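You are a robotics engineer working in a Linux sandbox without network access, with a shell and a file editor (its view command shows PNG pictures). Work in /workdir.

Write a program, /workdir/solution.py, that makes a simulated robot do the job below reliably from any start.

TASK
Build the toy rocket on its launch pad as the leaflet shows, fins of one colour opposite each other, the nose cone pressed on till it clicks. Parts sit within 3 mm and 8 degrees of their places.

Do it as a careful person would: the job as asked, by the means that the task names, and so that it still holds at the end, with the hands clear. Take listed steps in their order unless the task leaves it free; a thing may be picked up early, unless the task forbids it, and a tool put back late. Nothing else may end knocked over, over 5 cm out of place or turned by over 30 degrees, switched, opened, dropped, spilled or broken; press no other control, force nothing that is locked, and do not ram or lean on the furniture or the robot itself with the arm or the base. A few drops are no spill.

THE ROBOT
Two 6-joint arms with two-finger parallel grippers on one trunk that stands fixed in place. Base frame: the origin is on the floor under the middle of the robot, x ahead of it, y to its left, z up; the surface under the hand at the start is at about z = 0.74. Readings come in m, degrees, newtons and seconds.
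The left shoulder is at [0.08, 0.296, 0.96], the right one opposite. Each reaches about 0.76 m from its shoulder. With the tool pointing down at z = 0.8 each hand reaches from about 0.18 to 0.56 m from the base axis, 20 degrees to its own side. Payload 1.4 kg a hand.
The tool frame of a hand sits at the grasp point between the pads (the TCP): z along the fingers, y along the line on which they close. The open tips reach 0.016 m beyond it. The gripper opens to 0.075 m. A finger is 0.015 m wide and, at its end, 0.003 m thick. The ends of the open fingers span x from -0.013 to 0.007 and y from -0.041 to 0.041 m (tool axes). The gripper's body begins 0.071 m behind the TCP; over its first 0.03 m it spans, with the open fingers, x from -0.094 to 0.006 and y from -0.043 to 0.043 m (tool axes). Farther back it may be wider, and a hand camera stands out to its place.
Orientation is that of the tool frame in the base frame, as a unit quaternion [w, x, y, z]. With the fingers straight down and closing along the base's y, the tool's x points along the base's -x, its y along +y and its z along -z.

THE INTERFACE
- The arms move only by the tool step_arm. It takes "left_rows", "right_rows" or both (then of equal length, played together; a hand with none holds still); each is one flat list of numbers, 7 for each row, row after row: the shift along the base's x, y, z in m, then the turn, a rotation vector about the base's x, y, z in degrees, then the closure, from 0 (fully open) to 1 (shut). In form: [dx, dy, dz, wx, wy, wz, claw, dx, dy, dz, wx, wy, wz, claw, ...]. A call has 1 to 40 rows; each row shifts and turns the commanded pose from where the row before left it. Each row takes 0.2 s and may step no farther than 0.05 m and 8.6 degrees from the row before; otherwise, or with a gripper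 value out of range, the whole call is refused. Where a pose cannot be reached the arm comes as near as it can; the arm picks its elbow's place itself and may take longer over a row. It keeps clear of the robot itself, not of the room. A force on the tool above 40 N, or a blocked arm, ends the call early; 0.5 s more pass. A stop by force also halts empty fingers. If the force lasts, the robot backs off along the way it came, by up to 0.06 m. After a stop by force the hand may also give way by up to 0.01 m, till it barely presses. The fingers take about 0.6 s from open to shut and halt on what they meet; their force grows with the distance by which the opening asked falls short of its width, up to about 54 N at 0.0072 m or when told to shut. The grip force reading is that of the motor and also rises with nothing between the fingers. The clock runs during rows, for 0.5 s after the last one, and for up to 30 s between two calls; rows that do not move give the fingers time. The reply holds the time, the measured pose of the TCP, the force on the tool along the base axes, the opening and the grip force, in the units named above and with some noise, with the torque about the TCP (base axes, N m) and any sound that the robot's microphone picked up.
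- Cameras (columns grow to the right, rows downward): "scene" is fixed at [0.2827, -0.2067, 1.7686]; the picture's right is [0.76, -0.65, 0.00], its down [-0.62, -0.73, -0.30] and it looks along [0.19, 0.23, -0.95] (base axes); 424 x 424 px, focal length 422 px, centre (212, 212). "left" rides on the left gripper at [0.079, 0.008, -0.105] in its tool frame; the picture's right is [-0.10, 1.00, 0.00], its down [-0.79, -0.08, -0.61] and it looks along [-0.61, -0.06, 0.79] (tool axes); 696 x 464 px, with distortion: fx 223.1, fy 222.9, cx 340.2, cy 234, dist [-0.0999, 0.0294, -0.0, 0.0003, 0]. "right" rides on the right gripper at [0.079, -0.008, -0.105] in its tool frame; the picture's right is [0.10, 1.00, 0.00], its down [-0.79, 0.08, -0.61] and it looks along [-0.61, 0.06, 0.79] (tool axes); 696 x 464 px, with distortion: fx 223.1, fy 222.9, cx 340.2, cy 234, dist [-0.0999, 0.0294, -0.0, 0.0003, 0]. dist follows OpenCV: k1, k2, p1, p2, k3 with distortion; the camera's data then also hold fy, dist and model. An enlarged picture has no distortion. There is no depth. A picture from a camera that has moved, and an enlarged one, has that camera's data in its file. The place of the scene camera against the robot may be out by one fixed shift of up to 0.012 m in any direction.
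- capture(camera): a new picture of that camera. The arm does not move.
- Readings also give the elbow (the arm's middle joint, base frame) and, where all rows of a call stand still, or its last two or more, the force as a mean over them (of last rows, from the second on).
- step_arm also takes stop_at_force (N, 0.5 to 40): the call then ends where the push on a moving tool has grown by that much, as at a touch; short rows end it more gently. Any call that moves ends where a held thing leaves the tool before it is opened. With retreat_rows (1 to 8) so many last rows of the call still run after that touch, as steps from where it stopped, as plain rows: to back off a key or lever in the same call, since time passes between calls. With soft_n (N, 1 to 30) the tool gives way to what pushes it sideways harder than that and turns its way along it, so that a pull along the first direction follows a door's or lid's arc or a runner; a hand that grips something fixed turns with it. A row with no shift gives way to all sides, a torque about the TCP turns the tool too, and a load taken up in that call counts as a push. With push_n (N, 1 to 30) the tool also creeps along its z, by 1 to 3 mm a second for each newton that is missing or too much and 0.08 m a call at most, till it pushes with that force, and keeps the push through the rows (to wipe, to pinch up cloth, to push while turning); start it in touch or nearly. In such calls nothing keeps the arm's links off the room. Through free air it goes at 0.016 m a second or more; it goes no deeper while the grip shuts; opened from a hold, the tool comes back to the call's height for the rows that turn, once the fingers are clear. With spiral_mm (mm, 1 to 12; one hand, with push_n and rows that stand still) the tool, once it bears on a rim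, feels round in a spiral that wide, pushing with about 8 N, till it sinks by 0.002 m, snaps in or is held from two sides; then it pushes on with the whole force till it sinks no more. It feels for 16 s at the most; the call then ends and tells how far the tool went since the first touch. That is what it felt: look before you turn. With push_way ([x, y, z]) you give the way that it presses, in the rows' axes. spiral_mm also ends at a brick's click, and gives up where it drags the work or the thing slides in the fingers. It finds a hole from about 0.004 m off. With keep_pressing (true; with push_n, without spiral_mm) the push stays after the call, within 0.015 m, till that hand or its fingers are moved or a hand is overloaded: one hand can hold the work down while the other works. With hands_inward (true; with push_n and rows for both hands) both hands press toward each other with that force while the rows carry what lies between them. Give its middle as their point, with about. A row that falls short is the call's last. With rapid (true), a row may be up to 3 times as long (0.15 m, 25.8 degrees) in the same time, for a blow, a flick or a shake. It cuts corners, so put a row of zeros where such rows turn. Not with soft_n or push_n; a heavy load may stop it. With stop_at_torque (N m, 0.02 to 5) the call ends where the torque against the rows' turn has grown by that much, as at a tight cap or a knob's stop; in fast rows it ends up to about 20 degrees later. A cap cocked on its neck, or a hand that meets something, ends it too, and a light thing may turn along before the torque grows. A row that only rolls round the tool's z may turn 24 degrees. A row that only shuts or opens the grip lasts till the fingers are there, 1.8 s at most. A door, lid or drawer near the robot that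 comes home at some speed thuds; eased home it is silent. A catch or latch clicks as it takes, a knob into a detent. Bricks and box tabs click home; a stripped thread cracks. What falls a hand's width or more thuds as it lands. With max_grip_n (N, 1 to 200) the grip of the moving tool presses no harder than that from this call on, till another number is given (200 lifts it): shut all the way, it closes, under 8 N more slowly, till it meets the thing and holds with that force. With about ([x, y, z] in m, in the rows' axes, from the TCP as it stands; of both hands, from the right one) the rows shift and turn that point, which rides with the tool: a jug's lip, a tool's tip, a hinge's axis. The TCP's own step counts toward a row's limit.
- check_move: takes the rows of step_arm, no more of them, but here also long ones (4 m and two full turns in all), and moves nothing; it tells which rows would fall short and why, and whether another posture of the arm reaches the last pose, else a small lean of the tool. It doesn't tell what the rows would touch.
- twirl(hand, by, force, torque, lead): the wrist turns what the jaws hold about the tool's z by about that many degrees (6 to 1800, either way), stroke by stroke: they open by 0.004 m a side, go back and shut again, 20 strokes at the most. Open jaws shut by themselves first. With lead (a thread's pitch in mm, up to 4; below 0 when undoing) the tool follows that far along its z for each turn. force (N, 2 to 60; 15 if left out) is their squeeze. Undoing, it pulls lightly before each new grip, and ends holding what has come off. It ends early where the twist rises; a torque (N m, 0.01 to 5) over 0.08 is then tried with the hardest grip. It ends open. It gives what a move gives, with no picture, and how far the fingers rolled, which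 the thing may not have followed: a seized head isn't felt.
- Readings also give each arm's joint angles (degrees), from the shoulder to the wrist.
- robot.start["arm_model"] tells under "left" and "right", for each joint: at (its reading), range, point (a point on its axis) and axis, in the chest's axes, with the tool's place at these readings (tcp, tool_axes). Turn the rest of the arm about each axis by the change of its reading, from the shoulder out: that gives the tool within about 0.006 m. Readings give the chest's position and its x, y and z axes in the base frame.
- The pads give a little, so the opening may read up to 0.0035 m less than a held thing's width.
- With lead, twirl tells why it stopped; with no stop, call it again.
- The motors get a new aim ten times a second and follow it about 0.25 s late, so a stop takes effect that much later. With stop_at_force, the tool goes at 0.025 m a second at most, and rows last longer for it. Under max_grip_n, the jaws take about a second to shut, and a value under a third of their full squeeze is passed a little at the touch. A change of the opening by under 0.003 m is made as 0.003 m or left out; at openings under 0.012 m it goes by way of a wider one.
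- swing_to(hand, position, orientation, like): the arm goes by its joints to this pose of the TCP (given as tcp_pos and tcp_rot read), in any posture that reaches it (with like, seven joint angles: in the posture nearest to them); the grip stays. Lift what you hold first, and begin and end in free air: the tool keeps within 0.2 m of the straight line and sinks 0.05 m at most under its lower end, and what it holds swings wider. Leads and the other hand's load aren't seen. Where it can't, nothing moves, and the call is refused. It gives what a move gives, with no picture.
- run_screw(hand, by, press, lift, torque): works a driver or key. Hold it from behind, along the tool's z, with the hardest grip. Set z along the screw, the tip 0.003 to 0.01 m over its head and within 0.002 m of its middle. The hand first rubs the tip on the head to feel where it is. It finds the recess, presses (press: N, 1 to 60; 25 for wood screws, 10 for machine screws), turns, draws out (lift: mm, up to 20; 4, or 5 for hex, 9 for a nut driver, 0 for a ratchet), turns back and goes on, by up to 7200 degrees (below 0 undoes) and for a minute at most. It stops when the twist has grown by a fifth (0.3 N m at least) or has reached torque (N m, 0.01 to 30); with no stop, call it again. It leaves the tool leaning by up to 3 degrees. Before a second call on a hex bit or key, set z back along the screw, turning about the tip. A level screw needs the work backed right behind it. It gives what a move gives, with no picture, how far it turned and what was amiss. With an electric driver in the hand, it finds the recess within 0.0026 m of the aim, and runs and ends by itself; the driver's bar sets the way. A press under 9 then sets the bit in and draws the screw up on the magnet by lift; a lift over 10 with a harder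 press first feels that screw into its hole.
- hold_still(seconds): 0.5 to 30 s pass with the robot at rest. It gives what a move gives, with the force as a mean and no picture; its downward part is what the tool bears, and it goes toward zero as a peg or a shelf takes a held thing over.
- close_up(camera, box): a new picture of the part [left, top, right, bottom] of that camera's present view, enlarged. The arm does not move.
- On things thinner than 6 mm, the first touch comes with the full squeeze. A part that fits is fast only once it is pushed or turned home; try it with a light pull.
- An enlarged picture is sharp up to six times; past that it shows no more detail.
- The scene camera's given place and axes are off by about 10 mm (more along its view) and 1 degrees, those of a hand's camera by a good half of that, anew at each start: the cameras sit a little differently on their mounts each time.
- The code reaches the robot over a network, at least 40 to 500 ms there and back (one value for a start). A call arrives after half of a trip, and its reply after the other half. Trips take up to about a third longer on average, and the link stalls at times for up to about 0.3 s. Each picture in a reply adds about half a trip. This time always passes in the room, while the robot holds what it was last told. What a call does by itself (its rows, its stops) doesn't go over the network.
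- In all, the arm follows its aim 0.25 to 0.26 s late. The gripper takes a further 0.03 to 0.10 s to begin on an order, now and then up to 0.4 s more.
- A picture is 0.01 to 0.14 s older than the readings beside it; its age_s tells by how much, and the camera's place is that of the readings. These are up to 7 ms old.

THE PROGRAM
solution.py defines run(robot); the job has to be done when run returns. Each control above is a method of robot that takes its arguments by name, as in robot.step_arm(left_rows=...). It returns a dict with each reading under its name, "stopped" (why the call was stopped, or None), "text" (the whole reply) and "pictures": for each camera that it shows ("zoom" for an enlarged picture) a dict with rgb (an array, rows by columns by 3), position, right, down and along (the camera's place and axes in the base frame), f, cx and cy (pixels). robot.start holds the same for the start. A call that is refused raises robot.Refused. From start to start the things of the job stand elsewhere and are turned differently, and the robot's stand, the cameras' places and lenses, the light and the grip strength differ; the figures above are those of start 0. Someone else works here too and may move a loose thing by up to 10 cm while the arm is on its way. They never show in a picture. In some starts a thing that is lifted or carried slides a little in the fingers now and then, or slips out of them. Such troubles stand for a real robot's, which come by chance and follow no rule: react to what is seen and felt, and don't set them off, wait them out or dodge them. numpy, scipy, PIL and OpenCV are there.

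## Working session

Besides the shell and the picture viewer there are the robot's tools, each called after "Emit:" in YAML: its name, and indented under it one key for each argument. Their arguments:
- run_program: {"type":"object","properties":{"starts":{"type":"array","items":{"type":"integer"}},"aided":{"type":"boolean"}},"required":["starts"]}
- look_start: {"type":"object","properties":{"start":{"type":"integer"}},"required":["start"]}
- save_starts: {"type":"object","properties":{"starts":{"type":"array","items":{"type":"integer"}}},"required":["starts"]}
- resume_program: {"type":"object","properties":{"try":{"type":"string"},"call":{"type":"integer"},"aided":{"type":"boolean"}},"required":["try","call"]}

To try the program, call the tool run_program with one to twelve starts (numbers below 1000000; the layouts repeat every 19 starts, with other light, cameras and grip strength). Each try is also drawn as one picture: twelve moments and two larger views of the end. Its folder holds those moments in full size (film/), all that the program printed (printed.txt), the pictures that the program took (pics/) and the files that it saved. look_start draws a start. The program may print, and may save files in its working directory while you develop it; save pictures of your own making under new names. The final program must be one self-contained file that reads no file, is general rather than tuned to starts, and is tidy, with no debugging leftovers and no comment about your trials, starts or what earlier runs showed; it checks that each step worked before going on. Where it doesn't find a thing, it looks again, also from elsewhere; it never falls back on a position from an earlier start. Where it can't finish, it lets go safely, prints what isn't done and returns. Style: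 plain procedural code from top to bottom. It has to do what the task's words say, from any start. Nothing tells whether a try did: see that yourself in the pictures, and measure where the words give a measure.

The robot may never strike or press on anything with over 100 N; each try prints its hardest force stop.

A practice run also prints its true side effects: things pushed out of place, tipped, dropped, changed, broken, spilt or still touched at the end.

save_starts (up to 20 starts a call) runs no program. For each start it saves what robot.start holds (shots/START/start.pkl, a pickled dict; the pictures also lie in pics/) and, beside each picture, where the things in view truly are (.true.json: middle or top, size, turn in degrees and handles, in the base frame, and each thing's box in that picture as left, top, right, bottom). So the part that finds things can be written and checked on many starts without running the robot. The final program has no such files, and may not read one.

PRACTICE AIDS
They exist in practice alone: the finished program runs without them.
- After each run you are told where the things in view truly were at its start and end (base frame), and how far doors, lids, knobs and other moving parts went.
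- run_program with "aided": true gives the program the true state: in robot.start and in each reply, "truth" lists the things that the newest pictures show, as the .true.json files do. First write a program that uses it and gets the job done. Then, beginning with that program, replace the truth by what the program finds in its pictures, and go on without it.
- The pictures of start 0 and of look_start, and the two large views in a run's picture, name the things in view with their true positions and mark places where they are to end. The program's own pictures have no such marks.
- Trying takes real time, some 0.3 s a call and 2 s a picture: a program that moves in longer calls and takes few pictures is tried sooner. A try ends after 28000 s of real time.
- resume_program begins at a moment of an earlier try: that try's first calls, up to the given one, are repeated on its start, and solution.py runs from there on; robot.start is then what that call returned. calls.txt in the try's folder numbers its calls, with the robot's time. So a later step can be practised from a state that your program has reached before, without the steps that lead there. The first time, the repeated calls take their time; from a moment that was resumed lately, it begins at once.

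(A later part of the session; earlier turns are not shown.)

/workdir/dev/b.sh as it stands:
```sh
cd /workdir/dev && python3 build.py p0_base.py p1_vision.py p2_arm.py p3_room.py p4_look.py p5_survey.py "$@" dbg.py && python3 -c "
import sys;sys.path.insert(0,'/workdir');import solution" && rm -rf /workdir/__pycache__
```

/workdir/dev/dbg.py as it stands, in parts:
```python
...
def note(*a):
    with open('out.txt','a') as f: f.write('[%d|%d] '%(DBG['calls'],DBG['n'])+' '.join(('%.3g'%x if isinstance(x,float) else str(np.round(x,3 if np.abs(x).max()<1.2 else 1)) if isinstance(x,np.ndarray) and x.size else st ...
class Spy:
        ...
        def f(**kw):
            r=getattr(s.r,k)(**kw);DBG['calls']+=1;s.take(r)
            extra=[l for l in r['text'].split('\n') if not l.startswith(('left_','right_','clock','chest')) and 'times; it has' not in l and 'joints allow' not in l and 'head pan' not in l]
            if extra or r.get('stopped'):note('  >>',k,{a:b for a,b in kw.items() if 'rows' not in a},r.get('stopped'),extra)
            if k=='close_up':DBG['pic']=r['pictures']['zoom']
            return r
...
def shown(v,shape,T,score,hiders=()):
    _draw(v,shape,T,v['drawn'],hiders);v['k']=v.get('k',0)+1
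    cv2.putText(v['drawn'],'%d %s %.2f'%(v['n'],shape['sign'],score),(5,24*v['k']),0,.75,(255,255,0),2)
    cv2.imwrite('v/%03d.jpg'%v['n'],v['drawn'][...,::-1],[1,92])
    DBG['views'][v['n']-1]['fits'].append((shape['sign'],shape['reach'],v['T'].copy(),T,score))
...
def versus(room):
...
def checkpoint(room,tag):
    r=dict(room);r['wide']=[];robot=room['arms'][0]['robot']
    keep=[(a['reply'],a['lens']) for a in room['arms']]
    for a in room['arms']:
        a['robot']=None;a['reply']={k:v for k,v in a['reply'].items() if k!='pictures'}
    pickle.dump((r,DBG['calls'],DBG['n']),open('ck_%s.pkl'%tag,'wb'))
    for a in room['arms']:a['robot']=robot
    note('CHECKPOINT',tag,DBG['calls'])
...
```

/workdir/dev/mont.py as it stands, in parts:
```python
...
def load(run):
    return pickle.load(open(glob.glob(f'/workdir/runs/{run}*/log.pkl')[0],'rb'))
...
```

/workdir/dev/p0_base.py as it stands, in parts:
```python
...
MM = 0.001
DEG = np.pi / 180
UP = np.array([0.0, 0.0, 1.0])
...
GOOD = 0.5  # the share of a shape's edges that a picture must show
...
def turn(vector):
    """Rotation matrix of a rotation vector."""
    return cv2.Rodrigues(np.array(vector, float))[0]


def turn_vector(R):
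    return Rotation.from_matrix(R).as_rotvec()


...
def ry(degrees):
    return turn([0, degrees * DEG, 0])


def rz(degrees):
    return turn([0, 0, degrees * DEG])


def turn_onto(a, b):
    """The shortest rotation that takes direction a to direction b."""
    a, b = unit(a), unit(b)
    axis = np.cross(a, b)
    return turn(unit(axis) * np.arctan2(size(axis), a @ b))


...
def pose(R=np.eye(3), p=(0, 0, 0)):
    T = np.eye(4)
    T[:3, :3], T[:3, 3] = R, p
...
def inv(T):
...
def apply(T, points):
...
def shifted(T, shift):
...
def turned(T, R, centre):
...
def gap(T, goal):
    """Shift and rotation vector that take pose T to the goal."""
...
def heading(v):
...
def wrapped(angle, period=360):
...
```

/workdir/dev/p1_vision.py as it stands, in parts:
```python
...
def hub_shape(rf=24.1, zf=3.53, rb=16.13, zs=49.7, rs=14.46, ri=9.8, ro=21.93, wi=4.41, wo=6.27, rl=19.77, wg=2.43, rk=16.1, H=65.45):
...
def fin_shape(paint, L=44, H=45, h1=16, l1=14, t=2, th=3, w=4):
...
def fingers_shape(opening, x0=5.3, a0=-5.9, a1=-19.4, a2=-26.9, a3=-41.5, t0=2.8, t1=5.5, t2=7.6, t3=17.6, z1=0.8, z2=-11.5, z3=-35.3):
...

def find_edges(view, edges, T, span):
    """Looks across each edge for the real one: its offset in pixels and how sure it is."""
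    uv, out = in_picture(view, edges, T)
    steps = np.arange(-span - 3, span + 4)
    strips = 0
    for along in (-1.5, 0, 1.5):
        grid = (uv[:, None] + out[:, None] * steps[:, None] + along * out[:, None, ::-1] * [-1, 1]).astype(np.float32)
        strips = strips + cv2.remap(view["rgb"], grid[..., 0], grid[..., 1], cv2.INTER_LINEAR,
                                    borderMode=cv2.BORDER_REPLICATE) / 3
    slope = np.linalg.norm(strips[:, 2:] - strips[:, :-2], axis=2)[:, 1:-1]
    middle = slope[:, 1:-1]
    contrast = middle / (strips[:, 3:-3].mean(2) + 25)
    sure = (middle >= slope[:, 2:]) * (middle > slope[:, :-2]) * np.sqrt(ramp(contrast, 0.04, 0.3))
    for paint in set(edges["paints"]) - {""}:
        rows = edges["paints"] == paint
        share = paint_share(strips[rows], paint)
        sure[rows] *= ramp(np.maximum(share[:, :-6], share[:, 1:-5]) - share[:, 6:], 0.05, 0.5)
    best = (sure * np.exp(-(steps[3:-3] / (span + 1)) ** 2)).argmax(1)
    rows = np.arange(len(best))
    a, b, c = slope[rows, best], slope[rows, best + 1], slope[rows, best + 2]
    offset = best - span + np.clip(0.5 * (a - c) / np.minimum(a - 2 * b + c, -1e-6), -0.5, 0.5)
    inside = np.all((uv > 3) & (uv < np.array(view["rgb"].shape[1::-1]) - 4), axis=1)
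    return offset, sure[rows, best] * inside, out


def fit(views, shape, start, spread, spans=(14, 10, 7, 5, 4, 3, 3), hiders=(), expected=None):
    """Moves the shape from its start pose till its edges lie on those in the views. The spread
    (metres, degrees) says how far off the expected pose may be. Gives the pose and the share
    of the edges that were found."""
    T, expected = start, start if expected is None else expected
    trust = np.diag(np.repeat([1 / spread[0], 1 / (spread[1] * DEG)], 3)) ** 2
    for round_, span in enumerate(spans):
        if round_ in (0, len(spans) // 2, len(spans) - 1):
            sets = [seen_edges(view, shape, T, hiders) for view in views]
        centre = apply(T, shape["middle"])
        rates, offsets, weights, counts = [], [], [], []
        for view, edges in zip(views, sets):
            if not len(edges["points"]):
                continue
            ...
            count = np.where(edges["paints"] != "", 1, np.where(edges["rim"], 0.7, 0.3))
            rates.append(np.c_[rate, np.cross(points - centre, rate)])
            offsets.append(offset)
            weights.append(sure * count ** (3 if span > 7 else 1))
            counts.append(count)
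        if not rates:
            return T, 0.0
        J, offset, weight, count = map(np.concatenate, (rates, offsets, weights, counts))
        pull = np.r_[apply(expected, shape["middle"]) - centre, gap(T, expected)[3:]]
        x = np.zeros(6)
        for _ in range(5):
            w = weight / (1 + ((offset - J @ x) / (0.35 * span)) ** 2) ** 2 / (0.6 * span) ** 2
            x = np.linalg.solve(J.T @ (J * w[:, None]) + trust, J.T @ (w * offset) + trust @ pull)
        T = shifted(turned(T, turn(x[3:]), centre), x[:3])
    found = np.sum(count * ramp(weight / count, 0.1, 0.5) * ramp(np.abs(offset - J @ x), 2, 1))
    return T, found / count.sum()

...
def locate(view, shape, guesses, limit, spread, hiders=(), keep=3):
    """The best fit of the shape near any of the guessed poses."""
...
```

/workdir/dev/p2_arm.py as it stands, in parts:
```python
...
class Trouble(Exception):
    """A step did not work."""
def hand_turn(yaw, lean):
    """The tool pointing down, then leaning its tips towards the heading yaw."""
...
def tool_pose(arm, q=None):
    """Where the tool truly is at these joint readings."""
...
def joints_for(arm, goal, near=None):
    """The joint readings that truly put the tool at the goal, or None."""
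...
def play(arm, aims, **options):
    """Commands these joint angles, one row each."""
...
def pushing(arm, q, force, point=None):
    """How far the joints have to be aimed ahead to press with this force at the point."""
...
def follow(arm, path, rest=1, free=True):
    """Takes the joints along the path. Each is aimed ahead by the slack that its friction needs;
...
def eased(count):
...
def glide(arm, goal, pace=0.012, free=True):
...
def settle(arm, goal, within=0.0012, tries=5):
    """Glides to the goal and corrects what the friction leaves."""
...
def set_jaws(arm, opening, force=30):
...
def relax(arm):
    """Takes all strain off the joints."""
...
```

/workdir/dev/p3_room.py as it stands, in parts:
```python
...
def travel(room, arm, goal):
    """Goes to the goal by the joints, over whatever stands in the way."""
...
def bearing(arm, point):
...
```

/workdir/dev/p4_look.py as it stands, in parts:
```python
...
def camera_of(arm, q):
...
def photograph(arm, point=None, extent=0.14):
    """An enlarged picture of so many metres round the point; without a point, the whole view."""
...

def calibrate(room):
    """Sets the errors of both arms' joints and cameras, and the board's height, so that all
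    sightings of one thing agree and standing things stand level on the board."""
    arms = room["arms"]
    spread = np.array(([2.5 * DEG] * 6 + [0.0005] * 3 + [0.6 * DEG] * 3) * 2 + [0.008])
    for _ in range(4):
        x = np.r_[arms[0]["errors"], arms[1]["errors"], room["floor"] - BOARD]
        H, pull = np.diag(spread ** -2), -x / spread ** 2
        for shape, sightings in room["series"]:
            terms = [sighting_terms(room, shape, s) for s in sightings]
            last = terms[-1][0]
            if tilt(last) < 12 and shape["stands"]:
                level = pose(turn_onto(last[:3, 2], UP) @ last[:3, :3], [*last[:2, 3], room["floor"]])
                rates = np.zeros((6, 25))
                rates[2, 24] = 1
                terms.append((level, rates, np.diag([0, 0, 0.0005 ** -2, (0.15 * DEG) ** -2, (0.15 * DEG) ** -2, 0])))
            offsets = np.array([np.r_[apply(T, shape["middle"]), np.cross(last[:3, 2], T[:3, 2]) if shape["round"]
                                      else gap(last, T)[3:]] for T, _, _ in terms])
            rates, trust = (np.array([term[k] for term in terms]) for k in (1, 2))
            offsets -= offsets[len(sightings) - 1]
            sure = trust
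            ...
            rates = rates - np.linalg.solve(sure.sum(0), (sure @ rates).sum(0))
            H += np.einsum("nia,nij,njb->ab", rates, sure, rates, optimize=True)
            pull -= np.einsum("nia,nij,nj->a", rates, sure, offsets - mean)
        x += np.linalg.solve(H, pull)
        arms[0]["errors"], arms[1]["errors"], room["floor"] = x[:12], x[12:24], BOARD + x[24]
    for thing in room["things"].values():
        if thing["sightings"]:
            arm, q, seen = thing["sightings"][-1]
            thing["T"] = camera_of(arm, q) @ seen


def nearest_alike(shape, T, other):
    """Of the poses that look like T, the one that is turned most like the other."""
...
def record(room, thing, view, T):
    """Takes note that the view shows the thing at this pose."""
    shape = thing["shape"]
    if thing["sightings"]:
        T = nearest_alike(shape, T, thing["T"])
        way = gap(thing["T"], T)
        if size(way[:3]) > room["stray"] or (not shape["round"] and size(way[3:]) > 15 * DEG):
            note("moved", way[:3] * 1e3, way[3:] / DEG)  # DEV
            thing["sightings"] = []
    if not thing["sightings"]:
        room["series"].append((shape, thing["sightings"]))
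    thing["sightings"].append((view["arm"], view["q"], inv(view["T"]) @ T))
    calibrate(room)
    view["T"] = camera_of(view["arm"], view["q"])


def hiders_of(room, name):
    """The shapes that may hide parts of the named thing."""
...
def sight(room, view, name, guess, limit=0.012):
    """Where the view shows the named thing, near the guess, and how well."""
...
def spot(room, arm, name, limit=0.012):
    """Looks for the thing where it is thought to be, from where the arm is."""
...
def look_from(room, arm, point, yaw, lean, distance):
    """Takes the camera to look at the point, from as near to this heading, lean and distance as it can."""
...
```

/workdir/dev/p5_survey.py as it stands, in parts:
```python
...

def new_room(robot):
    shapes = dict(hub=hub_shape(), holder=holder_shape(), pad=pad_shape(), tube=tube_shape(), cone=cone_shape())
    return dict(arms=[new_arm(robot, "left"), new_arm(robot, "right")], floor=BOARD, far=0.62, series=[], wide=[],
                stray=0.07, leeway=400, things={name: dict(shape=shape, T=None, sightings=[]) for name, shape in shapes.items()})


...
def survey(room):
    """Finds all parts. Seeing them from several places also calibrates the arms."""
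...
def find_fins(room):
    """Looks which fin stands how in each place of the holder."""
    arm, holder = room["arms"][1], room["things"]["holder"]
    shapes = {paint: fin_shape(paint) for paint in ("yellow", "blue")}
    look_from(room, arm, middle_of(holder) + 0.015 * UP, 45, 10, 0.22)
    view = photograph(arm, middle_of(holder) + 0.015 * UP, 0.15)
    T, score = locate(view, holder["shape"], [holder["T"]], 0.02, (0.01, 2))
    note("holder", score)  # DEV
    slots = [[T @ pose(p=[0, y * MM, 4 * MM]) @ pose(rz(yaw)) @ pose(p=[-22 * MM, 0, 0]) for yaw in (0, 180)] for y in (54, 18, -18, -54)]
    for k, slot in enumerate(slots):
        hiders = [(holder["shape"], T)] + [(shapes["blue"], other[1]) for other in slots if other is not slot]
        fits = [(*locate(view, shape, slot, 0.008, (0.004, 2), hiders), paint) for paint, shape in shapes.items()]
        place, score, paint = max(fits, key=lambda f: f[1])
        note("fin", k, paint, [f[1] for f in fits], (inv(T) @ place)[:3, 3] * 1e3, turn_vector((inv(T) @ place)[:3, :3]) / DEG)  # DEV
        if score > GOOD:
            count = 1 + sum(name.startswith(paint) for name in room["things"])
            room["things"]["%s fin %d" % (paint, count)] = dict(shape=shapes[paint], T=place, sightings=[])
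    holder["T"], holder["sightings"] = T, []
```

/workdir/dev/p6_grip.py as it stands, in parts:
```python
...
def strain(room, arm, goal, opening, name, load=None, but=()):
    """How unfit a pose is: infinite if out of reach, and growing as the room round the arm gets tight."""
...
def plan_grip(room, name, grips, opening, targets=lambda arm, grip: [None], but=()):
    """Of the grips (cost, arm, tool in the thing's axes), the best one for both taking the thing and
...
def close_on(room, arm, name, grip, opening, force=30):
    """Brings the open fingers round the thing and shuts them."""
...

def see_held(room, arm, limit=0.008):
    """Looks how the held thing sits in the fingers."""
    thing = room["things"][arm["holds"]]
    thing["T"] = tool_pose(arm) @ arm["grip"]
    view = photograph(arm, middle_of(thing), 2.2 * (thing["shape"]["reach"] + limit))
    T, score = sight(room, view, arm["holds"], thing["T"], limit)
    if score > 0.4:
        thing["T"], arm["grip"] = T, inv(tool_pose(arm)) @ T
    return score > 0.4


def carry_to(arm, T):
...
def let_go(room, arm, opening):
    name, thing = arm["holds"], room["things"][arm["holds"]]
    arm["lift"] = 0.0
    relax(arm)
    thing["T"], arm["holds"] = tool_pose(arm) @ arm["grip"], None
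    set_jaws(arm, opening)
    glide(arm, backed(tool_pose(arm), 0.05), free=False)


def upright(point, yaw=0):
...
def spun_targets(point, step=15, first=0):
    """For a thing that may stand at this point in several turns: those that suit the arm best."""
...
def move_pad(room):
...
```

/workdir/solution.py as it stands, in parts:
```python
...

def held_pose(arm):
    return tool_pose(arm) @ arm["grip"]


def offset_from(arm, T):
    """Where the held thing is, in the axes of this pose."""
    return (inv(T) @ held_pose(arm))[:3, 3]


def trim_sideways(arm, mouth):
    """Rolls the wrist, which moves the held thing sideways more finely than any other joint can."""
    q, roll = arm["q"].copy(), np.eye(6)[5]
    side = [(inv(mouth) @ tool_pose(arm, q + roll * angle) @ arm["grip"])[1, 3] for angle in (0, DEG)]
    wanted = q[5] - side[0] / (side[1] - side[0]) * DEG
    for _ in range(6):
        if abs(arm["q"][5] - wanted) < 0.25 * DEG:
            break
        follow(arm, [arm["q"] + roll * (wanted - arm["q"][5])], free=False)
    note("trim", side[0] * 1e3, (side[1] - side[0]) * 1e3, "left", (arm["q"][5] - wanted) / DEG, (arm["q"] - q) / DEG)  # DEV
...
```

View /workdir/dev/a.png

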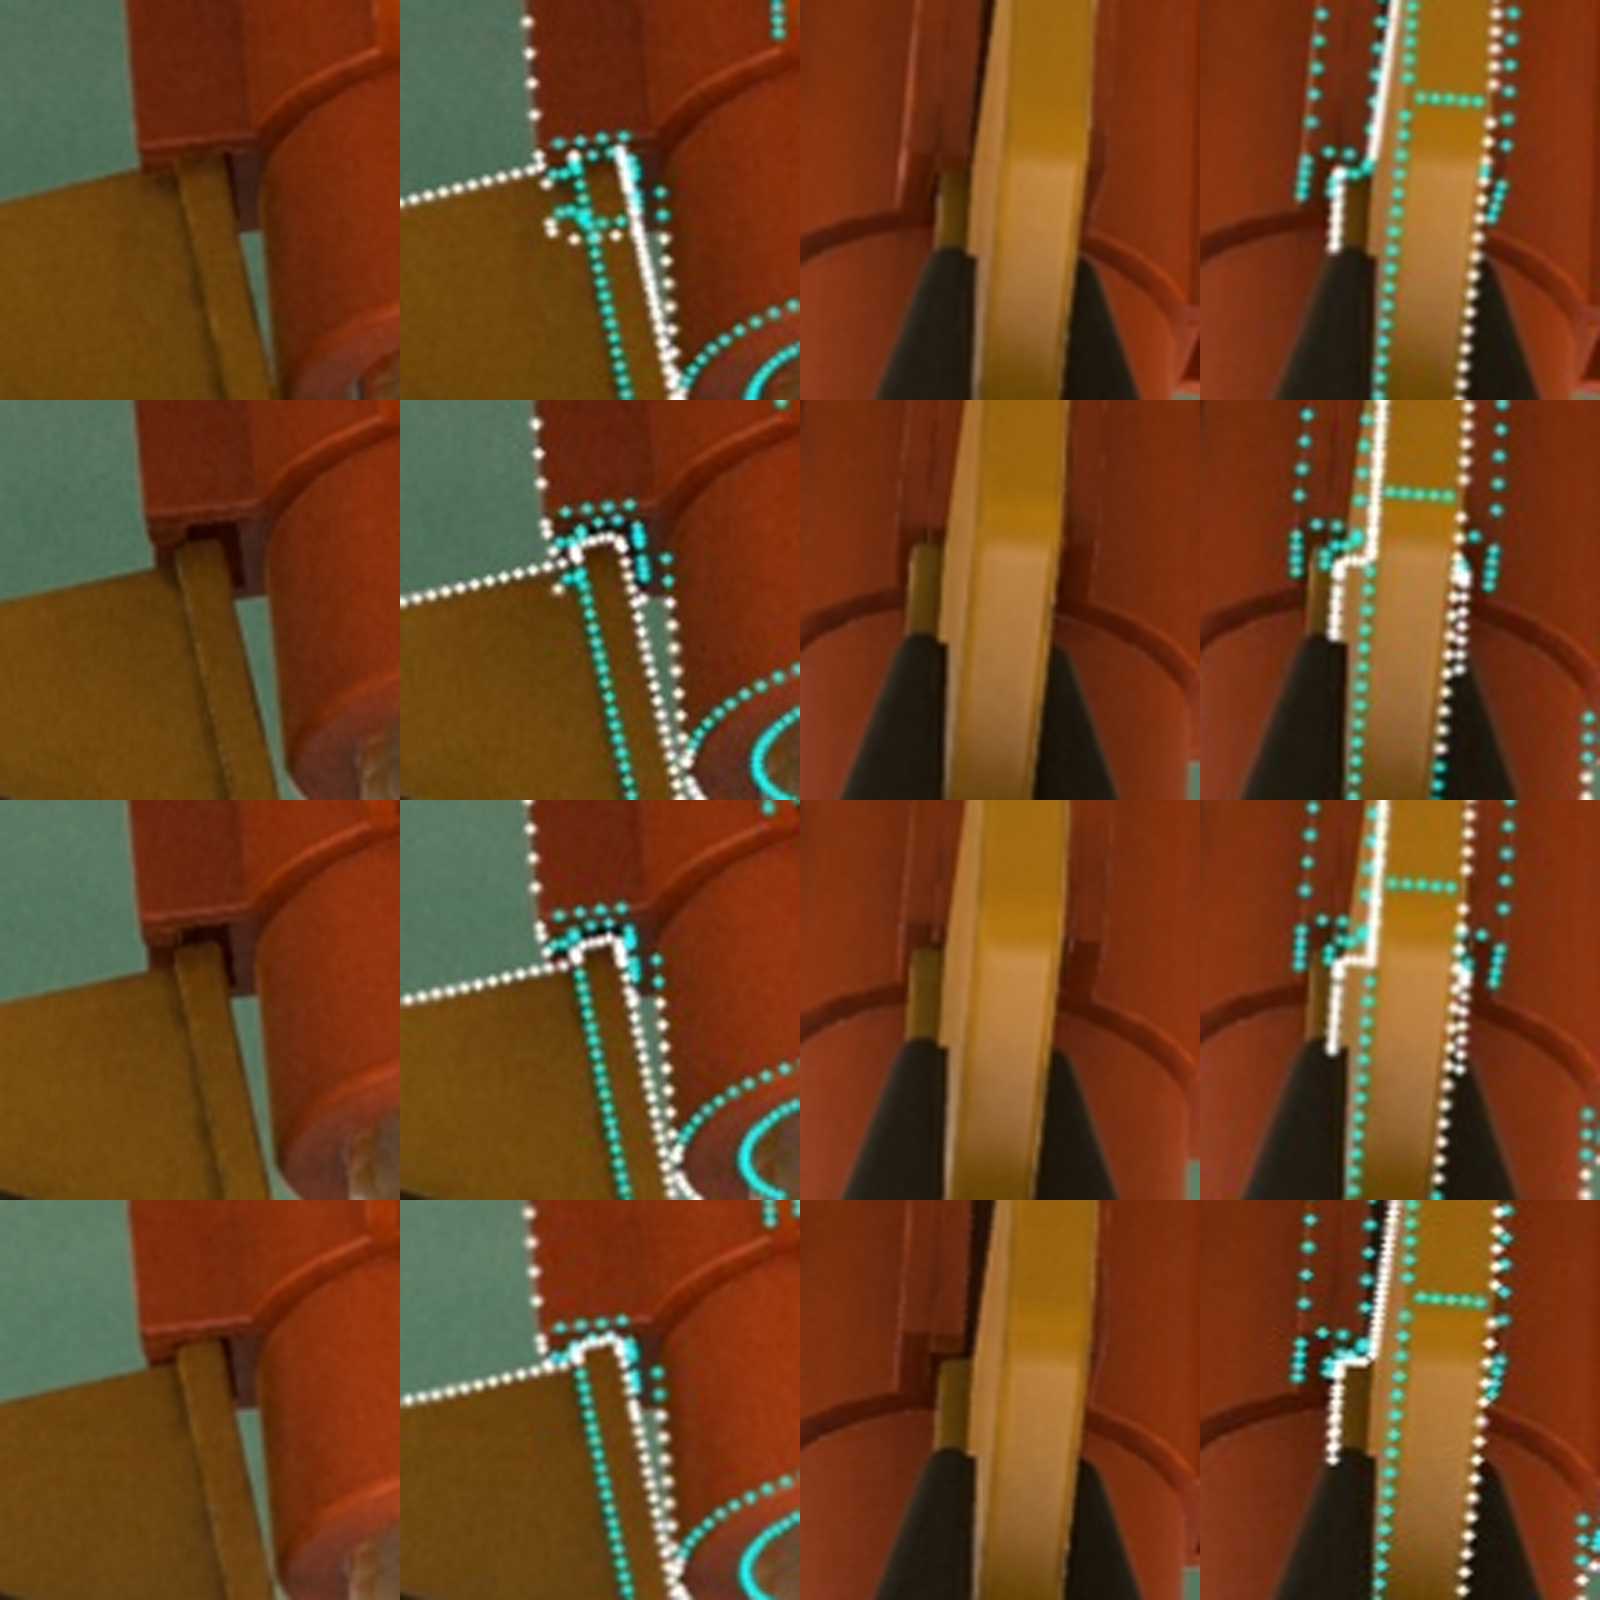

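```bash
cd /workdir/dev && python3 - <<'E'
s=open('p1_vision.py').read()
s=s.replace('''def find_edges(view, edges, T, span):
    """Looks across each edge for the real one: its offset in pixels and how sure it is."""''','''def find_edges(view, edges, T, span, lenient):
    """Looks across each edge for the real one: its offset in pixels and how sure it is.
    A lenient look also takes edges that lack the right paint."""''')
s=s.replace("share[:, 6:], 0.05, 0.5)\n","share[:, 6:], 0.05, 0.5).clip(0.6 * lenient)\n")
s=s.replace("hiders=(), expected=None):","hiders=(), lenient=False):")
s=s.replace("T, expected = start, start if expected is None else expected\n","T = start\n")
s=s.replace('pull = np.r_[apply(expected, shape["middle"]) - centre, gap(T, expected)[3:]]','pull = np.r_[apply(start, shape["middle"]) - centre, gap(T, start)[3:]]')
s=s.replace("find_edges(view, edges, T, span)\n","find_edges(view, edges, T, span, lenient)\n")
open('p1_vision.py','w').write(s)
E
grep -n "expected" p1_vision.py; cat > o1.py <<'E'
import sys,glob,pickle
from p5_survey import *
np.set_printoptions(precision=2,suppress=True,linewidth=200)
d=glob.glob('/workdir/runs/%s*'%sys.argv[1])[0];F=sorted(glob.glob(d+'/pics/*zoom*.png'))
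D=pickle.load(open(d+'/dbg.pkl','rb'))['views']
def view(n,sign):
    v=D[n-1];f=[f for f in v['fits'] if f[0]==sign][-1]
    im=cv2.imread(F[n-1-len(D)])[...,::-1]
    return dict(rgb=cv2.GaussianBlur(im.astype(np.float32),(0,0),0.8),maps={},f=v['f'],c=v['c'],T=f[2],tool=v['tool'],cam=v['T']),f[3]
if __name__=='__main__':
  fin=fin_shape('yellow');hub=hub_shape();rng=np.random.default_rng(0)
  for n in (4,10,18,26,38):
    a,T=view(n,'yellow');b,_=view(n+1,'yellow');_,H=view(n+1,'orange')
    tool=b['T']@inv(b['cam'])@b['tool']
    hid=[(fingers_shape(0.004),tool),(hub,H)]
    print(n,'was',(inv(tool)@T)[:3,3]*1e3,(inv(tool)@T)[1,[0,2]]/DEG)
    for len_ in (False,True):
      R=[]
      for k in range(6):
        S=T@pose(turn(rng.normal(0,1*DEG,3)),rng.normal(0,0.0007,3))
        X,s=fit([a,b],fin,S,(0.004,2),hiders=hid,lenient=len_);g=inv(tool)@X
        R.append('%.2f:%5.2f,%4.1f,%4.1f'%(s,g[1,3]*1e3,*(g[1,[0,2]]/DEG)))
      print('  ',len_,'  '.join(R))
E
python3 o1.py 013
```

```text
265:    (metres, degrees) says how far off the expected pose may be. Gives the pose and the share
4 was [-4.02 -0.01 38.23] [0.44 0.03]
   False 0.75:-0.01, 0.4, 0.0  0.75:-0.02, 0.4, 0.1  0.74:-0.02, 0.5,-0.0  0.75:-0.01, 0.4, 0.0  0.75:-0.02, 0.4, 0.0  0.75:-0.01, 0.5, 0.0
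   True 0.85: 0.02, 0.4, 0.0  0.85: 0.02, 0.4, 0.0  0.85: 0.02, 0.4, 0.1  0.85: 0.02, 0.4, 0.0  0.85: 0.02, 0.4, 0.0  0.85: 0.02, 0.4, 0.1
10 was [-4.69  0.44 38.23] [0.01 0.19]
   False 0.65: 0.44, 0.0, 0.2  0.65: 0.44, 0.0, 0.2  0.65: 0.44, 0.0, 0.1  0.65: 0.43, 0.0, 0.2  0.66: 0.41, 0.1, 0.2  0.65: 0.44, 0.0, 0.2
   True 0.83: 0.48,-0.0, 0.1  0.83: 0.49,-0.1, 0.2  0.83: 0.48,-0.0, 0.2  0.83: 0.48,-0.0, 0.1  0.83: 0.48,-0.0, 0.2  0.83: 0.49,-0.0, 0.1
18 was [-4.83  2.23 37.32] [-2.23 -0.66]
   False 0.64: 2.18,-2.1,-0.9  0.65: 2.18,-2.1,-0.9  0.65: 2.19,-2.1,-0.8  0.60: 4.06,-4.7,-0.6  0.66: 0.60,-0.3, 0.1  0.59: 4.02,-4.6,-0.6
   True 0.79: 0.33, 0.1, 0.1  0.70: 3.94,-4.4,-0.9  0.69: 3.92,-4.4,-0.8  0.73: 2.49,-2.5,-0.8  0.76: 2.28,-2.3,-0.7  0.76: 2.23,-2.2,-0.9
26 was [-4.45  2.04 37.53] [-1.96 -0.83]
   False 0.59: 2.01,-1.9,-0.9  0.59: 2.02,-1.9,-0.9  0.59: 2.01,-1.9,-0.9  0.43: 4.00,-0.8,-1.5  0.63: 0.61,-0.4, 0.1  0.58: 2.02,-1.9,-0.9
   True 0.73: 2.09,-2.0,-0.8  0.72: 2.05,-1.9,-0.9  0.70: 3.93,-4.3,-1.2  0.74: 2.16,-2.2,-0.5  0.72: 2.04,-1.9,-0.9  0.72: 2.02,-1.9,-1.0
38 was [-4.08  0.18 38.1 ] [0.27 0.17]
   False 0.58: 0.18, 0.3, 0.2  0.58: 2.09,-1.9,-0.9  0.58: 0.18, 0.3, 0.2  0.58: 0.18, 0.3, 0.2  0.58: 0.19, 0.3, 0.2  0.58: 0.18, 0.3, 0.2
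   True 0.80: 0.21, 0.2, 0.2  0.80: 0.21, 0.2, 0.2  0.80: 0.21, 0.2, 0.2  0.80: 0.21, 0.2, 0.2  0.80: 0.20, 0.2, 0.2  0.80: 0.21, 0.2, 0.2
```

```bash
cd /workdir/dev && python3 - <<'E'
s=open('p1_vision.py').read()
s=s.replace("says how far off the expected pose may be","says how far off that pose may be")
open('p1_vision.py','w').write(s)
s=open('p4_look.py').read()
s=s.replace('for shape, sightings in room["series"]:','for shape, raised, sightings in room["series"]:')
s=s.replace('[*last[:2, 3], room["floor"]])','[*last[:2, 3], room["floor"] + raised])')
s=s.replace('room["series"].append((shape, thing["sightings"]))','room["series"].append((shape, thing["raised"], thing["sightings"]))')
s=s.replace('''            thing["T"] = camera_of(arm, q) @ seen
''','''            thing["T"] = camera_of(arm, q) @ seen
    carry_along(room)
''')
s=s.replace('''def calibrate(room):''','''def carry_along(room):
    """Parts that are mounted go where the part under them goes."""
    for thing in room["things"].values():
        if thing["on"] and not thing["sightings"]:
            thing["T"] = room["things"][thing["on"][0]]["T"] @ thing["on"][1]


def calibrate(room):''')
open('p4_look.py','w').write(s)
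s=open('p5_survey.py').read()
s=s.replace('''def new_room(robot):''','''def new_thing(shape, T=None):
    """on: the part that it is mounted on and its pose there; raised: its height over the board."""
    return dict(shape=shape, T=T, sightings=[], on=None, raised=0.0)


def new_room(robot):''')
s=s.replace("dict(shape=shape, T=None, sightings=[]) for name","new_thing(shape) for name").replace("dict(shape=shapes[paint], T=place, sightings=[])","new_thing(shapes[paint], place)")
open('p5_survey.py','w').write(s)
s=open('p6_grip.py').read()
s=s.replace('''def see_held(room, arm, limit=0.008):
    """Looks how the held thing sits in the fingers."""
    thing = room["things"][arm["holds"]]
    thing["T"] = tool_pose(arm) @ arm["grip"]
''','''def held_pose(arm):
    return tool_pose(arm) @ arm["grip"]


def centred(arm, shape, T):
    """The pose nearest to T at which the thing is midway between the fingers and square to them."""
    across, middle = tool_pose(arm)[:3, 1], apply(T, shape["middle"])
    axis = T[:3, 1 if shape["folds"] == 1 else 2]
    along = across * (axis @ across)
    T = turned(T, turn_onto(axis, along if shape["folds"] == 1 else axis - along), middle)
    return shifted(T, across * ((tool_pose(arm)[:3, 3] - middle) @ across))


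def see_held(room, arm, limit=0.008):
    """Looks how the held thing sits in the fingers."""
    thing = room["things"][arm["holds"]]
    thing["T"] = centred(arm, thing["shape"], held_pose(arm))
''')
s=s.replace('''    thing["T"], arm["holds"] = tool_pose(arm) @ arm["grip"], None
''','''    thing["T"], arm["holds"] = held_pose(arm), None
    carry_along(room)
''')
open('p6_grip.py','w').write(s)
E
cat > p7_fit.py <<'E'
from p6_grip import *


# ---------------------------------------------------------------- fitting one part to another

PAD_TOP, POST_TOP = 0.0142, 0.085  # over the pad's foot
FLANGE_TOP, RAIL_TOP, SPIGOT_TOP = 0.0035, 0.0497, 0.0655  # over the hub's foot


def sight_joint(room, arm, base, height, extent, helper=None):
    """Sees the held part and the part that it goes on in the same pictures, so that their offset is exact."""
    thing, seat, views = room["things"][arm["holds"]], room["things"][base], []
    shape, seat["sightings"] = thing["shape"], []
    for eye in filter(None, (helper, arm)):
        thing["T"] = held_pose(arm)
        view = photograph(eye, apply(seat["T"], height * UP), extent)
        T, score = sight(room, view, base, seat["T"])
        if score < GOOD:
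            raise Trouble("the %s can't be seen" % base)
        record(room, seat, view, T)
        views.append((view, inv(seat["T"]) @ view["T"]))
    for view, relative in views:
        view["T"] = seat["T"] @ relative
    views, hiders = [view for view, _ in views], hiders_of(room, arm["holds"])
    T, _ = locate(views[0], shape, [centred(arm, shape, held_pose(arm))], 0.011, (0.004, 2), hiders)
    T, score = fit(views, shape, centred(arm, shape, T), (0.003, 1), (6, 5, 4, 3, 3), hiders, lenient=True)
    for view in views: shown(view, shape, T, score, hiders)  # DEV
    T = nearest_alike(shape, T, held_pose(arm))
    note("  part", score, gap(held_pose(arm), T) / [MM, MM, MM, DEG, DEG, DEG], (inv(tool_pose(arm)) @ T)[:3, 3] * 1e3)  # DEV
    thing["T"], arm["grip"] = T, inv(tool_pose(arm)) @ T


def offset_from(arm, T):
    """Where the held thing is, in the axes of this pose."""
    return (inv(T) @ held_pose(arm))[:3, 3]


def off(arm, T):  # DEV
    return np.r_[offset_from(arm, T) * 1e3, turn_vector((inv(T) @ held_pose(arm))[:3, :3]) / DEG].round(2)  # DEV


def rate_of(arm, joint, T):
    """How the held thing moves, in the axes of this pose, for each radian of the joint."""
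    there = tool_pose(arm, arm["q"] + 0.01 * np.eye(6)[joint]) @ arm["grip"]
    return ((inv(T) @ there)[:3, 3] - offset_from(arm, T)) / 0.01


def trim_sideways(arm, mouth, aside):
    """Rolls the wrist, which moves the held thing sideways more finely than any other joint can."""
    wanted = arm["q"][5] + (aside - offset_from(arm, mouth)[1]) / rate_of(arm, 5, mouth)[1]
    for count in range(6):
        if abs(arm["q"][5] - wanted) < 0.25 * DEG:
            break
        arm["slack"][int(wanted > arm["q"][5]), 5] += 0.5 * (wanted - arm["q"][5]) * (count > 0)
        follow(arm, [np.r_[arm["q"][:5], wanted]], free=False)
    note("trim", count, "left", (arm["q"][5] - wanted) / DEG)  # DEV


def feel_in(arm, mouth, nudge=3):
    """Lowers the held thing on the mouth by the shoulder alone. While it bears there, the wrist
    slides it forward, so that it catches the opening's far side and sinks in."""
    height, rate, aims = offset_from(arm, mouth)[2], rate_of(arm, 1, mouth)[2], []
    for step in range(13):
        depth = np.interp(step, [0, 3, 8, 12], [0.001 - height, 0.002, 0.004, 0.008])
        aim = arm["q"] + arm["slack"].mean(0) + pushing(arm, arm["q"], UP * arm["lift"])
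        aim[1] += np.ptp(arm["slack"][:, 1]) / 2 - (height + depth) / rate
        aim[3] += np.interp(step, [3, 8, 11], [0, nudge, 0]) * DEG
        aims.append(aim)
    q = arm["q"]  # DEV
    play(arm, aims + aims[-1:])
    note("felt", (arm["q"] - q) / DEG)  # DEV


def slot_way(room):
    return bearing(room["arms"][1], room["things"]["pad"]["T"][:3, 3]) + 180


def mount_hub(room):
    hub, pad = room["things"]["hub"], room["things"]["pad"]
    grips = [(abs(wrapped(heading(hub["T"][:3, 0]) + yaw - bearing(arm, hub["T"][:3, 3]))) / 50 + abs(lean - 25) / 20, arm,
              pose(hand_turn(yaw, lean), [0, 0, 0.04])) for arm in room["arms"] for yaw in (0, 90, 180, 270) for lean in (25, 15, 35, 5)]
    top = apply(pad["T"], POST_TOP * UP)
    _, arm, grip, target = plan_grip(room, "hub", grips, 0.07, spun_targets(top, 90, slot_way(room)))
    close_on(room, arm, "hub", grip, 0.07)
    glide(arm, shifted(tool_pose(arm), [0, 0, 0.04]), free=False)
    see_held(room, arm)
    yaw = heading(target[:3, 0])
    travel(room, arm, carry_to(arm, shifted(target, 0.02 * UP)))
    sight_joint(room, arm, "pad", 0.07, 0.19)
    top = apply(pad["T"], POST_TOP * UP)
    settle(arm, carry_to(arm, upright(top + 0.004 * UP, yaw)), 0.001)
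    for depth in (0.01, 0.03, 0.072):
        goal = upright(top - depth * UP, yaw)
        glide(arm, carry_to(arm, goal), 0.005, free=False)
        note("hub down", depth, off(arm, goal), arm["reply"][arm["side"] + "_ft_force"])  # DEV
    let_go(room, arm, 0.07)
    hub["raised"] = PAD_TOP
    spot(room, arm, "hub")
    note("hub on pad", (inv(pad["T"]) @ hub["T"])[:3, 3] * 1e3)  # DEV


def slot_pose(slot, height):
    """A fin's pose in the hub's axes, in this slot."""
    return pose(rz(90 * slot)) @ pose(p=[0.01645, 0, height])


def present_slot(room, slot):
    """Turns the hub on the post till this slot faces the right arm."""
    hub = room["things"]["hub"]
    angle = wrapped(slot_way(room) - heading(hub["T"][:3, 0]) - 90 * slot)
    if abs(angle) < 10:
        return
    centre, best = hub["T"][:3, 3], (np.inf,)
    level = turn_onto(hub["T"][:3, 2], UP) @ hub["T"][:3, :3]
    for arm in room["arms"]:
        for sweep in (angle, angle - 360 * np.sign(angle)):
            for aside in (0, -20, 20):
                first = bearing(arm, centre) + aside - sweep / 2
                grip = pose(level.T @ hand_turn(first, 0), [0, 0, SPIGOT_TOP + 0.003])
                cost = abs(sweep) / 90 + abs(aside) / 40 + (arm is room["arms"][0]) + sum(
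                    strain(room, arm, turned(hub["T"] @ grip, rz(share * sweep), centre), 0.045, "hub", but=mounted(room)) for share in (0, 0.5, 1))
                best = min(best, (cost, arm, grip, sweep), key=lambda b: b[0])
    cost, arm, grip, sweep = best
    note("turn hub", cost, arm["side"], sweep)  # DEV
    close_on(room, arm, "hub", grip, 0.045, 20)
    start, centre, path = shifted(tool_pose(arm), 0.001 * UP), apply(hub["T"], SPIGOT_TOP * UP), [arm["q"]]
    for share in eased(int(abs(sweep) / 5) + 3):
        path.append(joints_for(arm, turned(start, rz(share * sweep), centre), path[-1]))
    follow(arm, path[1:], free=False)
    let_go(room, arm, 0.045)
    spot(room, arm, "hub")
    note("turned; off by", wrapped(slot_way(room) - heading(hub["T"][:3, 0]) - 90 * slot))  # DEV


def mounted(room):
    return ["pad"] + [name for name, thing in room["things"].items() if thing["on"]]


def mount_fin(room, name, slot):
    helper, arm = room["arms"]
    hub, fin = room["things"]["hub"], room["things"][name]
    present_slot(room, slot)
    close_on(room, arm, name, pose(hand_turn(180, 35), [0.025, 0, 0.03]), 0.022)
    glide(arm, shifted(tool_pose(arm), [0, 0, 0.03]), 0.006, free=False)
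    see_held(room, arm)
    entry = slot_pose(slot, RAIL_TOP)
    travel(room, arm, carry_to(arm, hub["T"] @ entry @ pose(ry(-4), [0.008, 0, 0.014])))
    set_jaws(helper, 0.02)
    look_from(room, helper, (hub["T"] @ entry)[:3, 3], slot_way(room) + 90, 45, 0.24)
    sight_joint(room, arm, "hub", 0.045, 0.115, helper)
    note("first seen", off(arm, hub["T"] @ entry))  # DEV
    for aside in (0, 0, 0.4, -0.4, 0, 0.8, -0.8, 0):
        for _ in range(4):
            settle(arm, carry_to(arm, hub["T"] @ entry @ pose(ry(-4), [0, 0, 0.003])), 0.001, 3)
            relax(arm)
            sight_joint(room, arm, "hub", 0.045, 0.115, helper)
            x, y, z = offset_from(arm, hub["T"] @ entry) / MM
            note("hover", off(arm, hub["T"] @ entry))  # DEV
            if abs(y) < 2 and 0.8 < z < 5 and -0.3 < x + 0.35 * z < 2.2:
                break
        trim_sideways(arm, hub["T"] @ entry, aside * MM)
        feel_in(arm, hub["T"] @ entry)
        sight_joint(room, arm, "hub", 0.045, 0.115, helper)
        note("DOWN", name, aside, off(arm, hub["T"] @ entry), arm["reply"]["right_ft_force"])  # DEV
        if offset_from(arm, hub["T"] @ entry)[2] < -0.001:
            break
    else:
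        raise Trouble("the %s won't go into its slot" % name)
    for height in (RAIL_TOP - 0.012, FLANGE_TOP - 0.001):
        glide(arm, carry_to(arm, hub["T"] @ slot_pose(slot, height)), 0.004, free=False)
        note("slide", off(arm, hub["T"] @ slot_pose(slot, height)), arm["reply"]["right_ft_force"])  # DEV
    sight_joint(room, arm, "hub", 0.035, 0.115, helper)
    note("HOME", off(arm, hub["T"] @ slot_pose(slot, FLANGE_TOP)))  # DEV
    let_go(room, arm, 0.022)
    fin["on"] = ("hub", slot_pose(slot, FLANGE_TOP))
    spot(room, helper, "hub")
E
cat > x7.py <<'E'
def run(robot):
    room=new_room(robot);survey(room);checkpoint(room,'survey');move_pad(room);mount_hub(room);find_fins(room);versus(room);checkpoint(room,'hub')
    first=round(wrapped(slot_way(room)-heading(room['things']['hub']['T'][:3,0]))/90)
    for k,(name,slot) in enumerate((('yellow fin 1',0),('yellow fin 2',2),('blue fin 1',1),('blue fin 2',3))):
        mount_fin(room,name,first+slot);checkpoint(room,'fin%d'%(k+1))
    versus(room)
E
sh b.sh p6_grip.py p7_fit.py x7.py
```

```text
(no output)
```

Emit:
run_program:
  starts: [0,9]

```text
start 0: the program ran to its end; ended at 271 s after 232 calls; force stops 0; side effects: rk fin0 is still touched; rk fin0 does not stay where it was left; picture: runs/014_start0/film.png
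truly, at the start (base frame, m): launch pad middle [0.506, 0.139, 0.791], turned -101.0 degrees; fin hub middle [0.334, 0.049, 0.782], turned 176.0 degrees; yellow rocket fin middle [0.432, -0.074, 0.775], turned 178.0 degrees; blue rocket fin middle [0.431, -0.11, 0.775], turned 178.0 degrees; yellow rocket fin middle [0.43, -0.146, 0.775], turned 178.0 degrees; blue rocket fin middle [0.428, -0.182, 0.775], turned 178.0 degrees; rocket body tube middle [0.505, 0.363, 0.796], turned -22.0 degrees; nose cone middle [0.331, 0.306, 0.769], turned -128.0 degrees; green project board middle [0.426, 0.062, 0.744], turned -92.0 degrees; fin holder middle [0.429, -0.128, 0.756], turned -92.0 degrees
truly, at the end (base frame, m): launch pad middle [0.463, 0.053, 0.791], turned -118.0 degrees; fin hub middle [0.463, 0.053, 0.796], turned -141.0 degrees; yellow rocket fin middle [0.433, 0.029, 0.837], turned -141.0 degrees; blue rocket fin middle [0.431, -0.111, 0.775], turned 178.0 degrees; yellow rocket fin middle [0.43, -0.147, 0.775], turned 178.0 degrees; blue rocket fin middle [0.428, -0.183, 0.775], turned 178.0 degrees; rocket body tube middle [0.505, 0.363, 0.796], turned -22.0 degrees; nose cone middle [0.331, 0.306, 0.769], turned -128.0 degrees; green project board middle [0.426, 0.062, 0.744], turned -92.0 degrees; fin holder middle [0.429, -0.129, 0.756], turned -92.0 degrees; rocket leaflet middle [0.772, -0.054, 0.873], turned -73.0 degrees
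Traceback (most recent call last):
  File "solution.py", line 1475, in run
    try:_run(Spy(robot))
        ~~~~^^^^^^^^^^^^
  File "solution.py", line 1405, in run
    mount_fin(room,name,first+slot);checkpoint(room,'fin%d'%(k+1))
    ~~~~~~~~~^^^^^^^^^^^^^^^^^^^^^^
  File "solution.py", line 1390, in mount_fin
    raise Trouble("the %s won't go into its slot" % name)
<run_path>.Trouble: the yellow fin 1 won't go into its slot

start 9: the program ran to its end; ended at 394 s after 285 calls; force stops 0; side effects: rk fin0 is still touched; picture: runs/014_start9/film.png
truly, at the start (base frame, m): launch pad middle [0.488, 0.15, 0.791], turned 74.0 degrees; fin hub middle [0.273, 0.14, 0.782], turned 32.0 degrees; yellow rocket fin middle [0.359, -0.047, 0.775], turned 180.0 degrees; blue rocket fin middle [0.359, -0.083, 0.775], turned 180.0 degrees; yellow rocket fin middle [0.359, -0.119, 0.775], turned 180.0 degrees; blue rocket fin middle [0.359, -0.155, 0.775], turned 180.0 degrees; rocket body tube middle [0.413, 0.491, 0.761], turned -3.0 degrees; nose cone middle [0.382, 0.233, 0.769], turned -55.0 degrees; fin holder middle [0.357, -0.101, 0.756], turned -90.0 degrees; green project board middle [0.347, 0.089, 0.744], turned -90.0 degrees
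truly, at the end (base frame, m): launch pad middle [0.41, 0.074, 0.791], turned 58.0 degrees; fin hub middle [0.409, 0.074, 0.796], turned 46.0 degrees; yellow rocket fin middle [0.384, 0.047, 0.837], turned -132.0 degrees; blue rocket fin middle [0.359, -0.082, 0.775], turned -180.0 degrees; yellow rocket fin middle [0.359, -0.118, 0.775], turned -180.0 degrees; blue rocket fin middle [0.359, -0.154, 0.775], turned -180.0 degrees; rocket body tube middle [0.413, 0.491, 0.761], turned -3.0 degrees; nose cone middle [0.382, 0.233, 0.769], turned -55.0 degrees; green project board middle [0.347, 0.09, 0.744], turned -90.0 degrees; fin holder middle [0.357, -0.1, 0.756], turned -90.0 degrees; rocket leaflet middle [0.731, 0.107, 0.873], turned -86.0 degrees
Traceback (most recent call last):
  File "solution.py", line 1475, in run
    try:_run(Spy(robot))
        ~~~~^^^^^^^^^^^^
  File "solution.py", line 1405, in run
    mount_fin(room,name,first+slot);checkpoint(room,'fin%d'%(k+1))
    ~~~~~~~~~^^^^^^^^^^^^^^^^^^^^^^
  File "solution.py", line 1390, in mount_fin
    raise Trouble("the %s won't go into its slot" % name)
<run_path>.Trouble: the yellow fin 1 won't go into its slot
```

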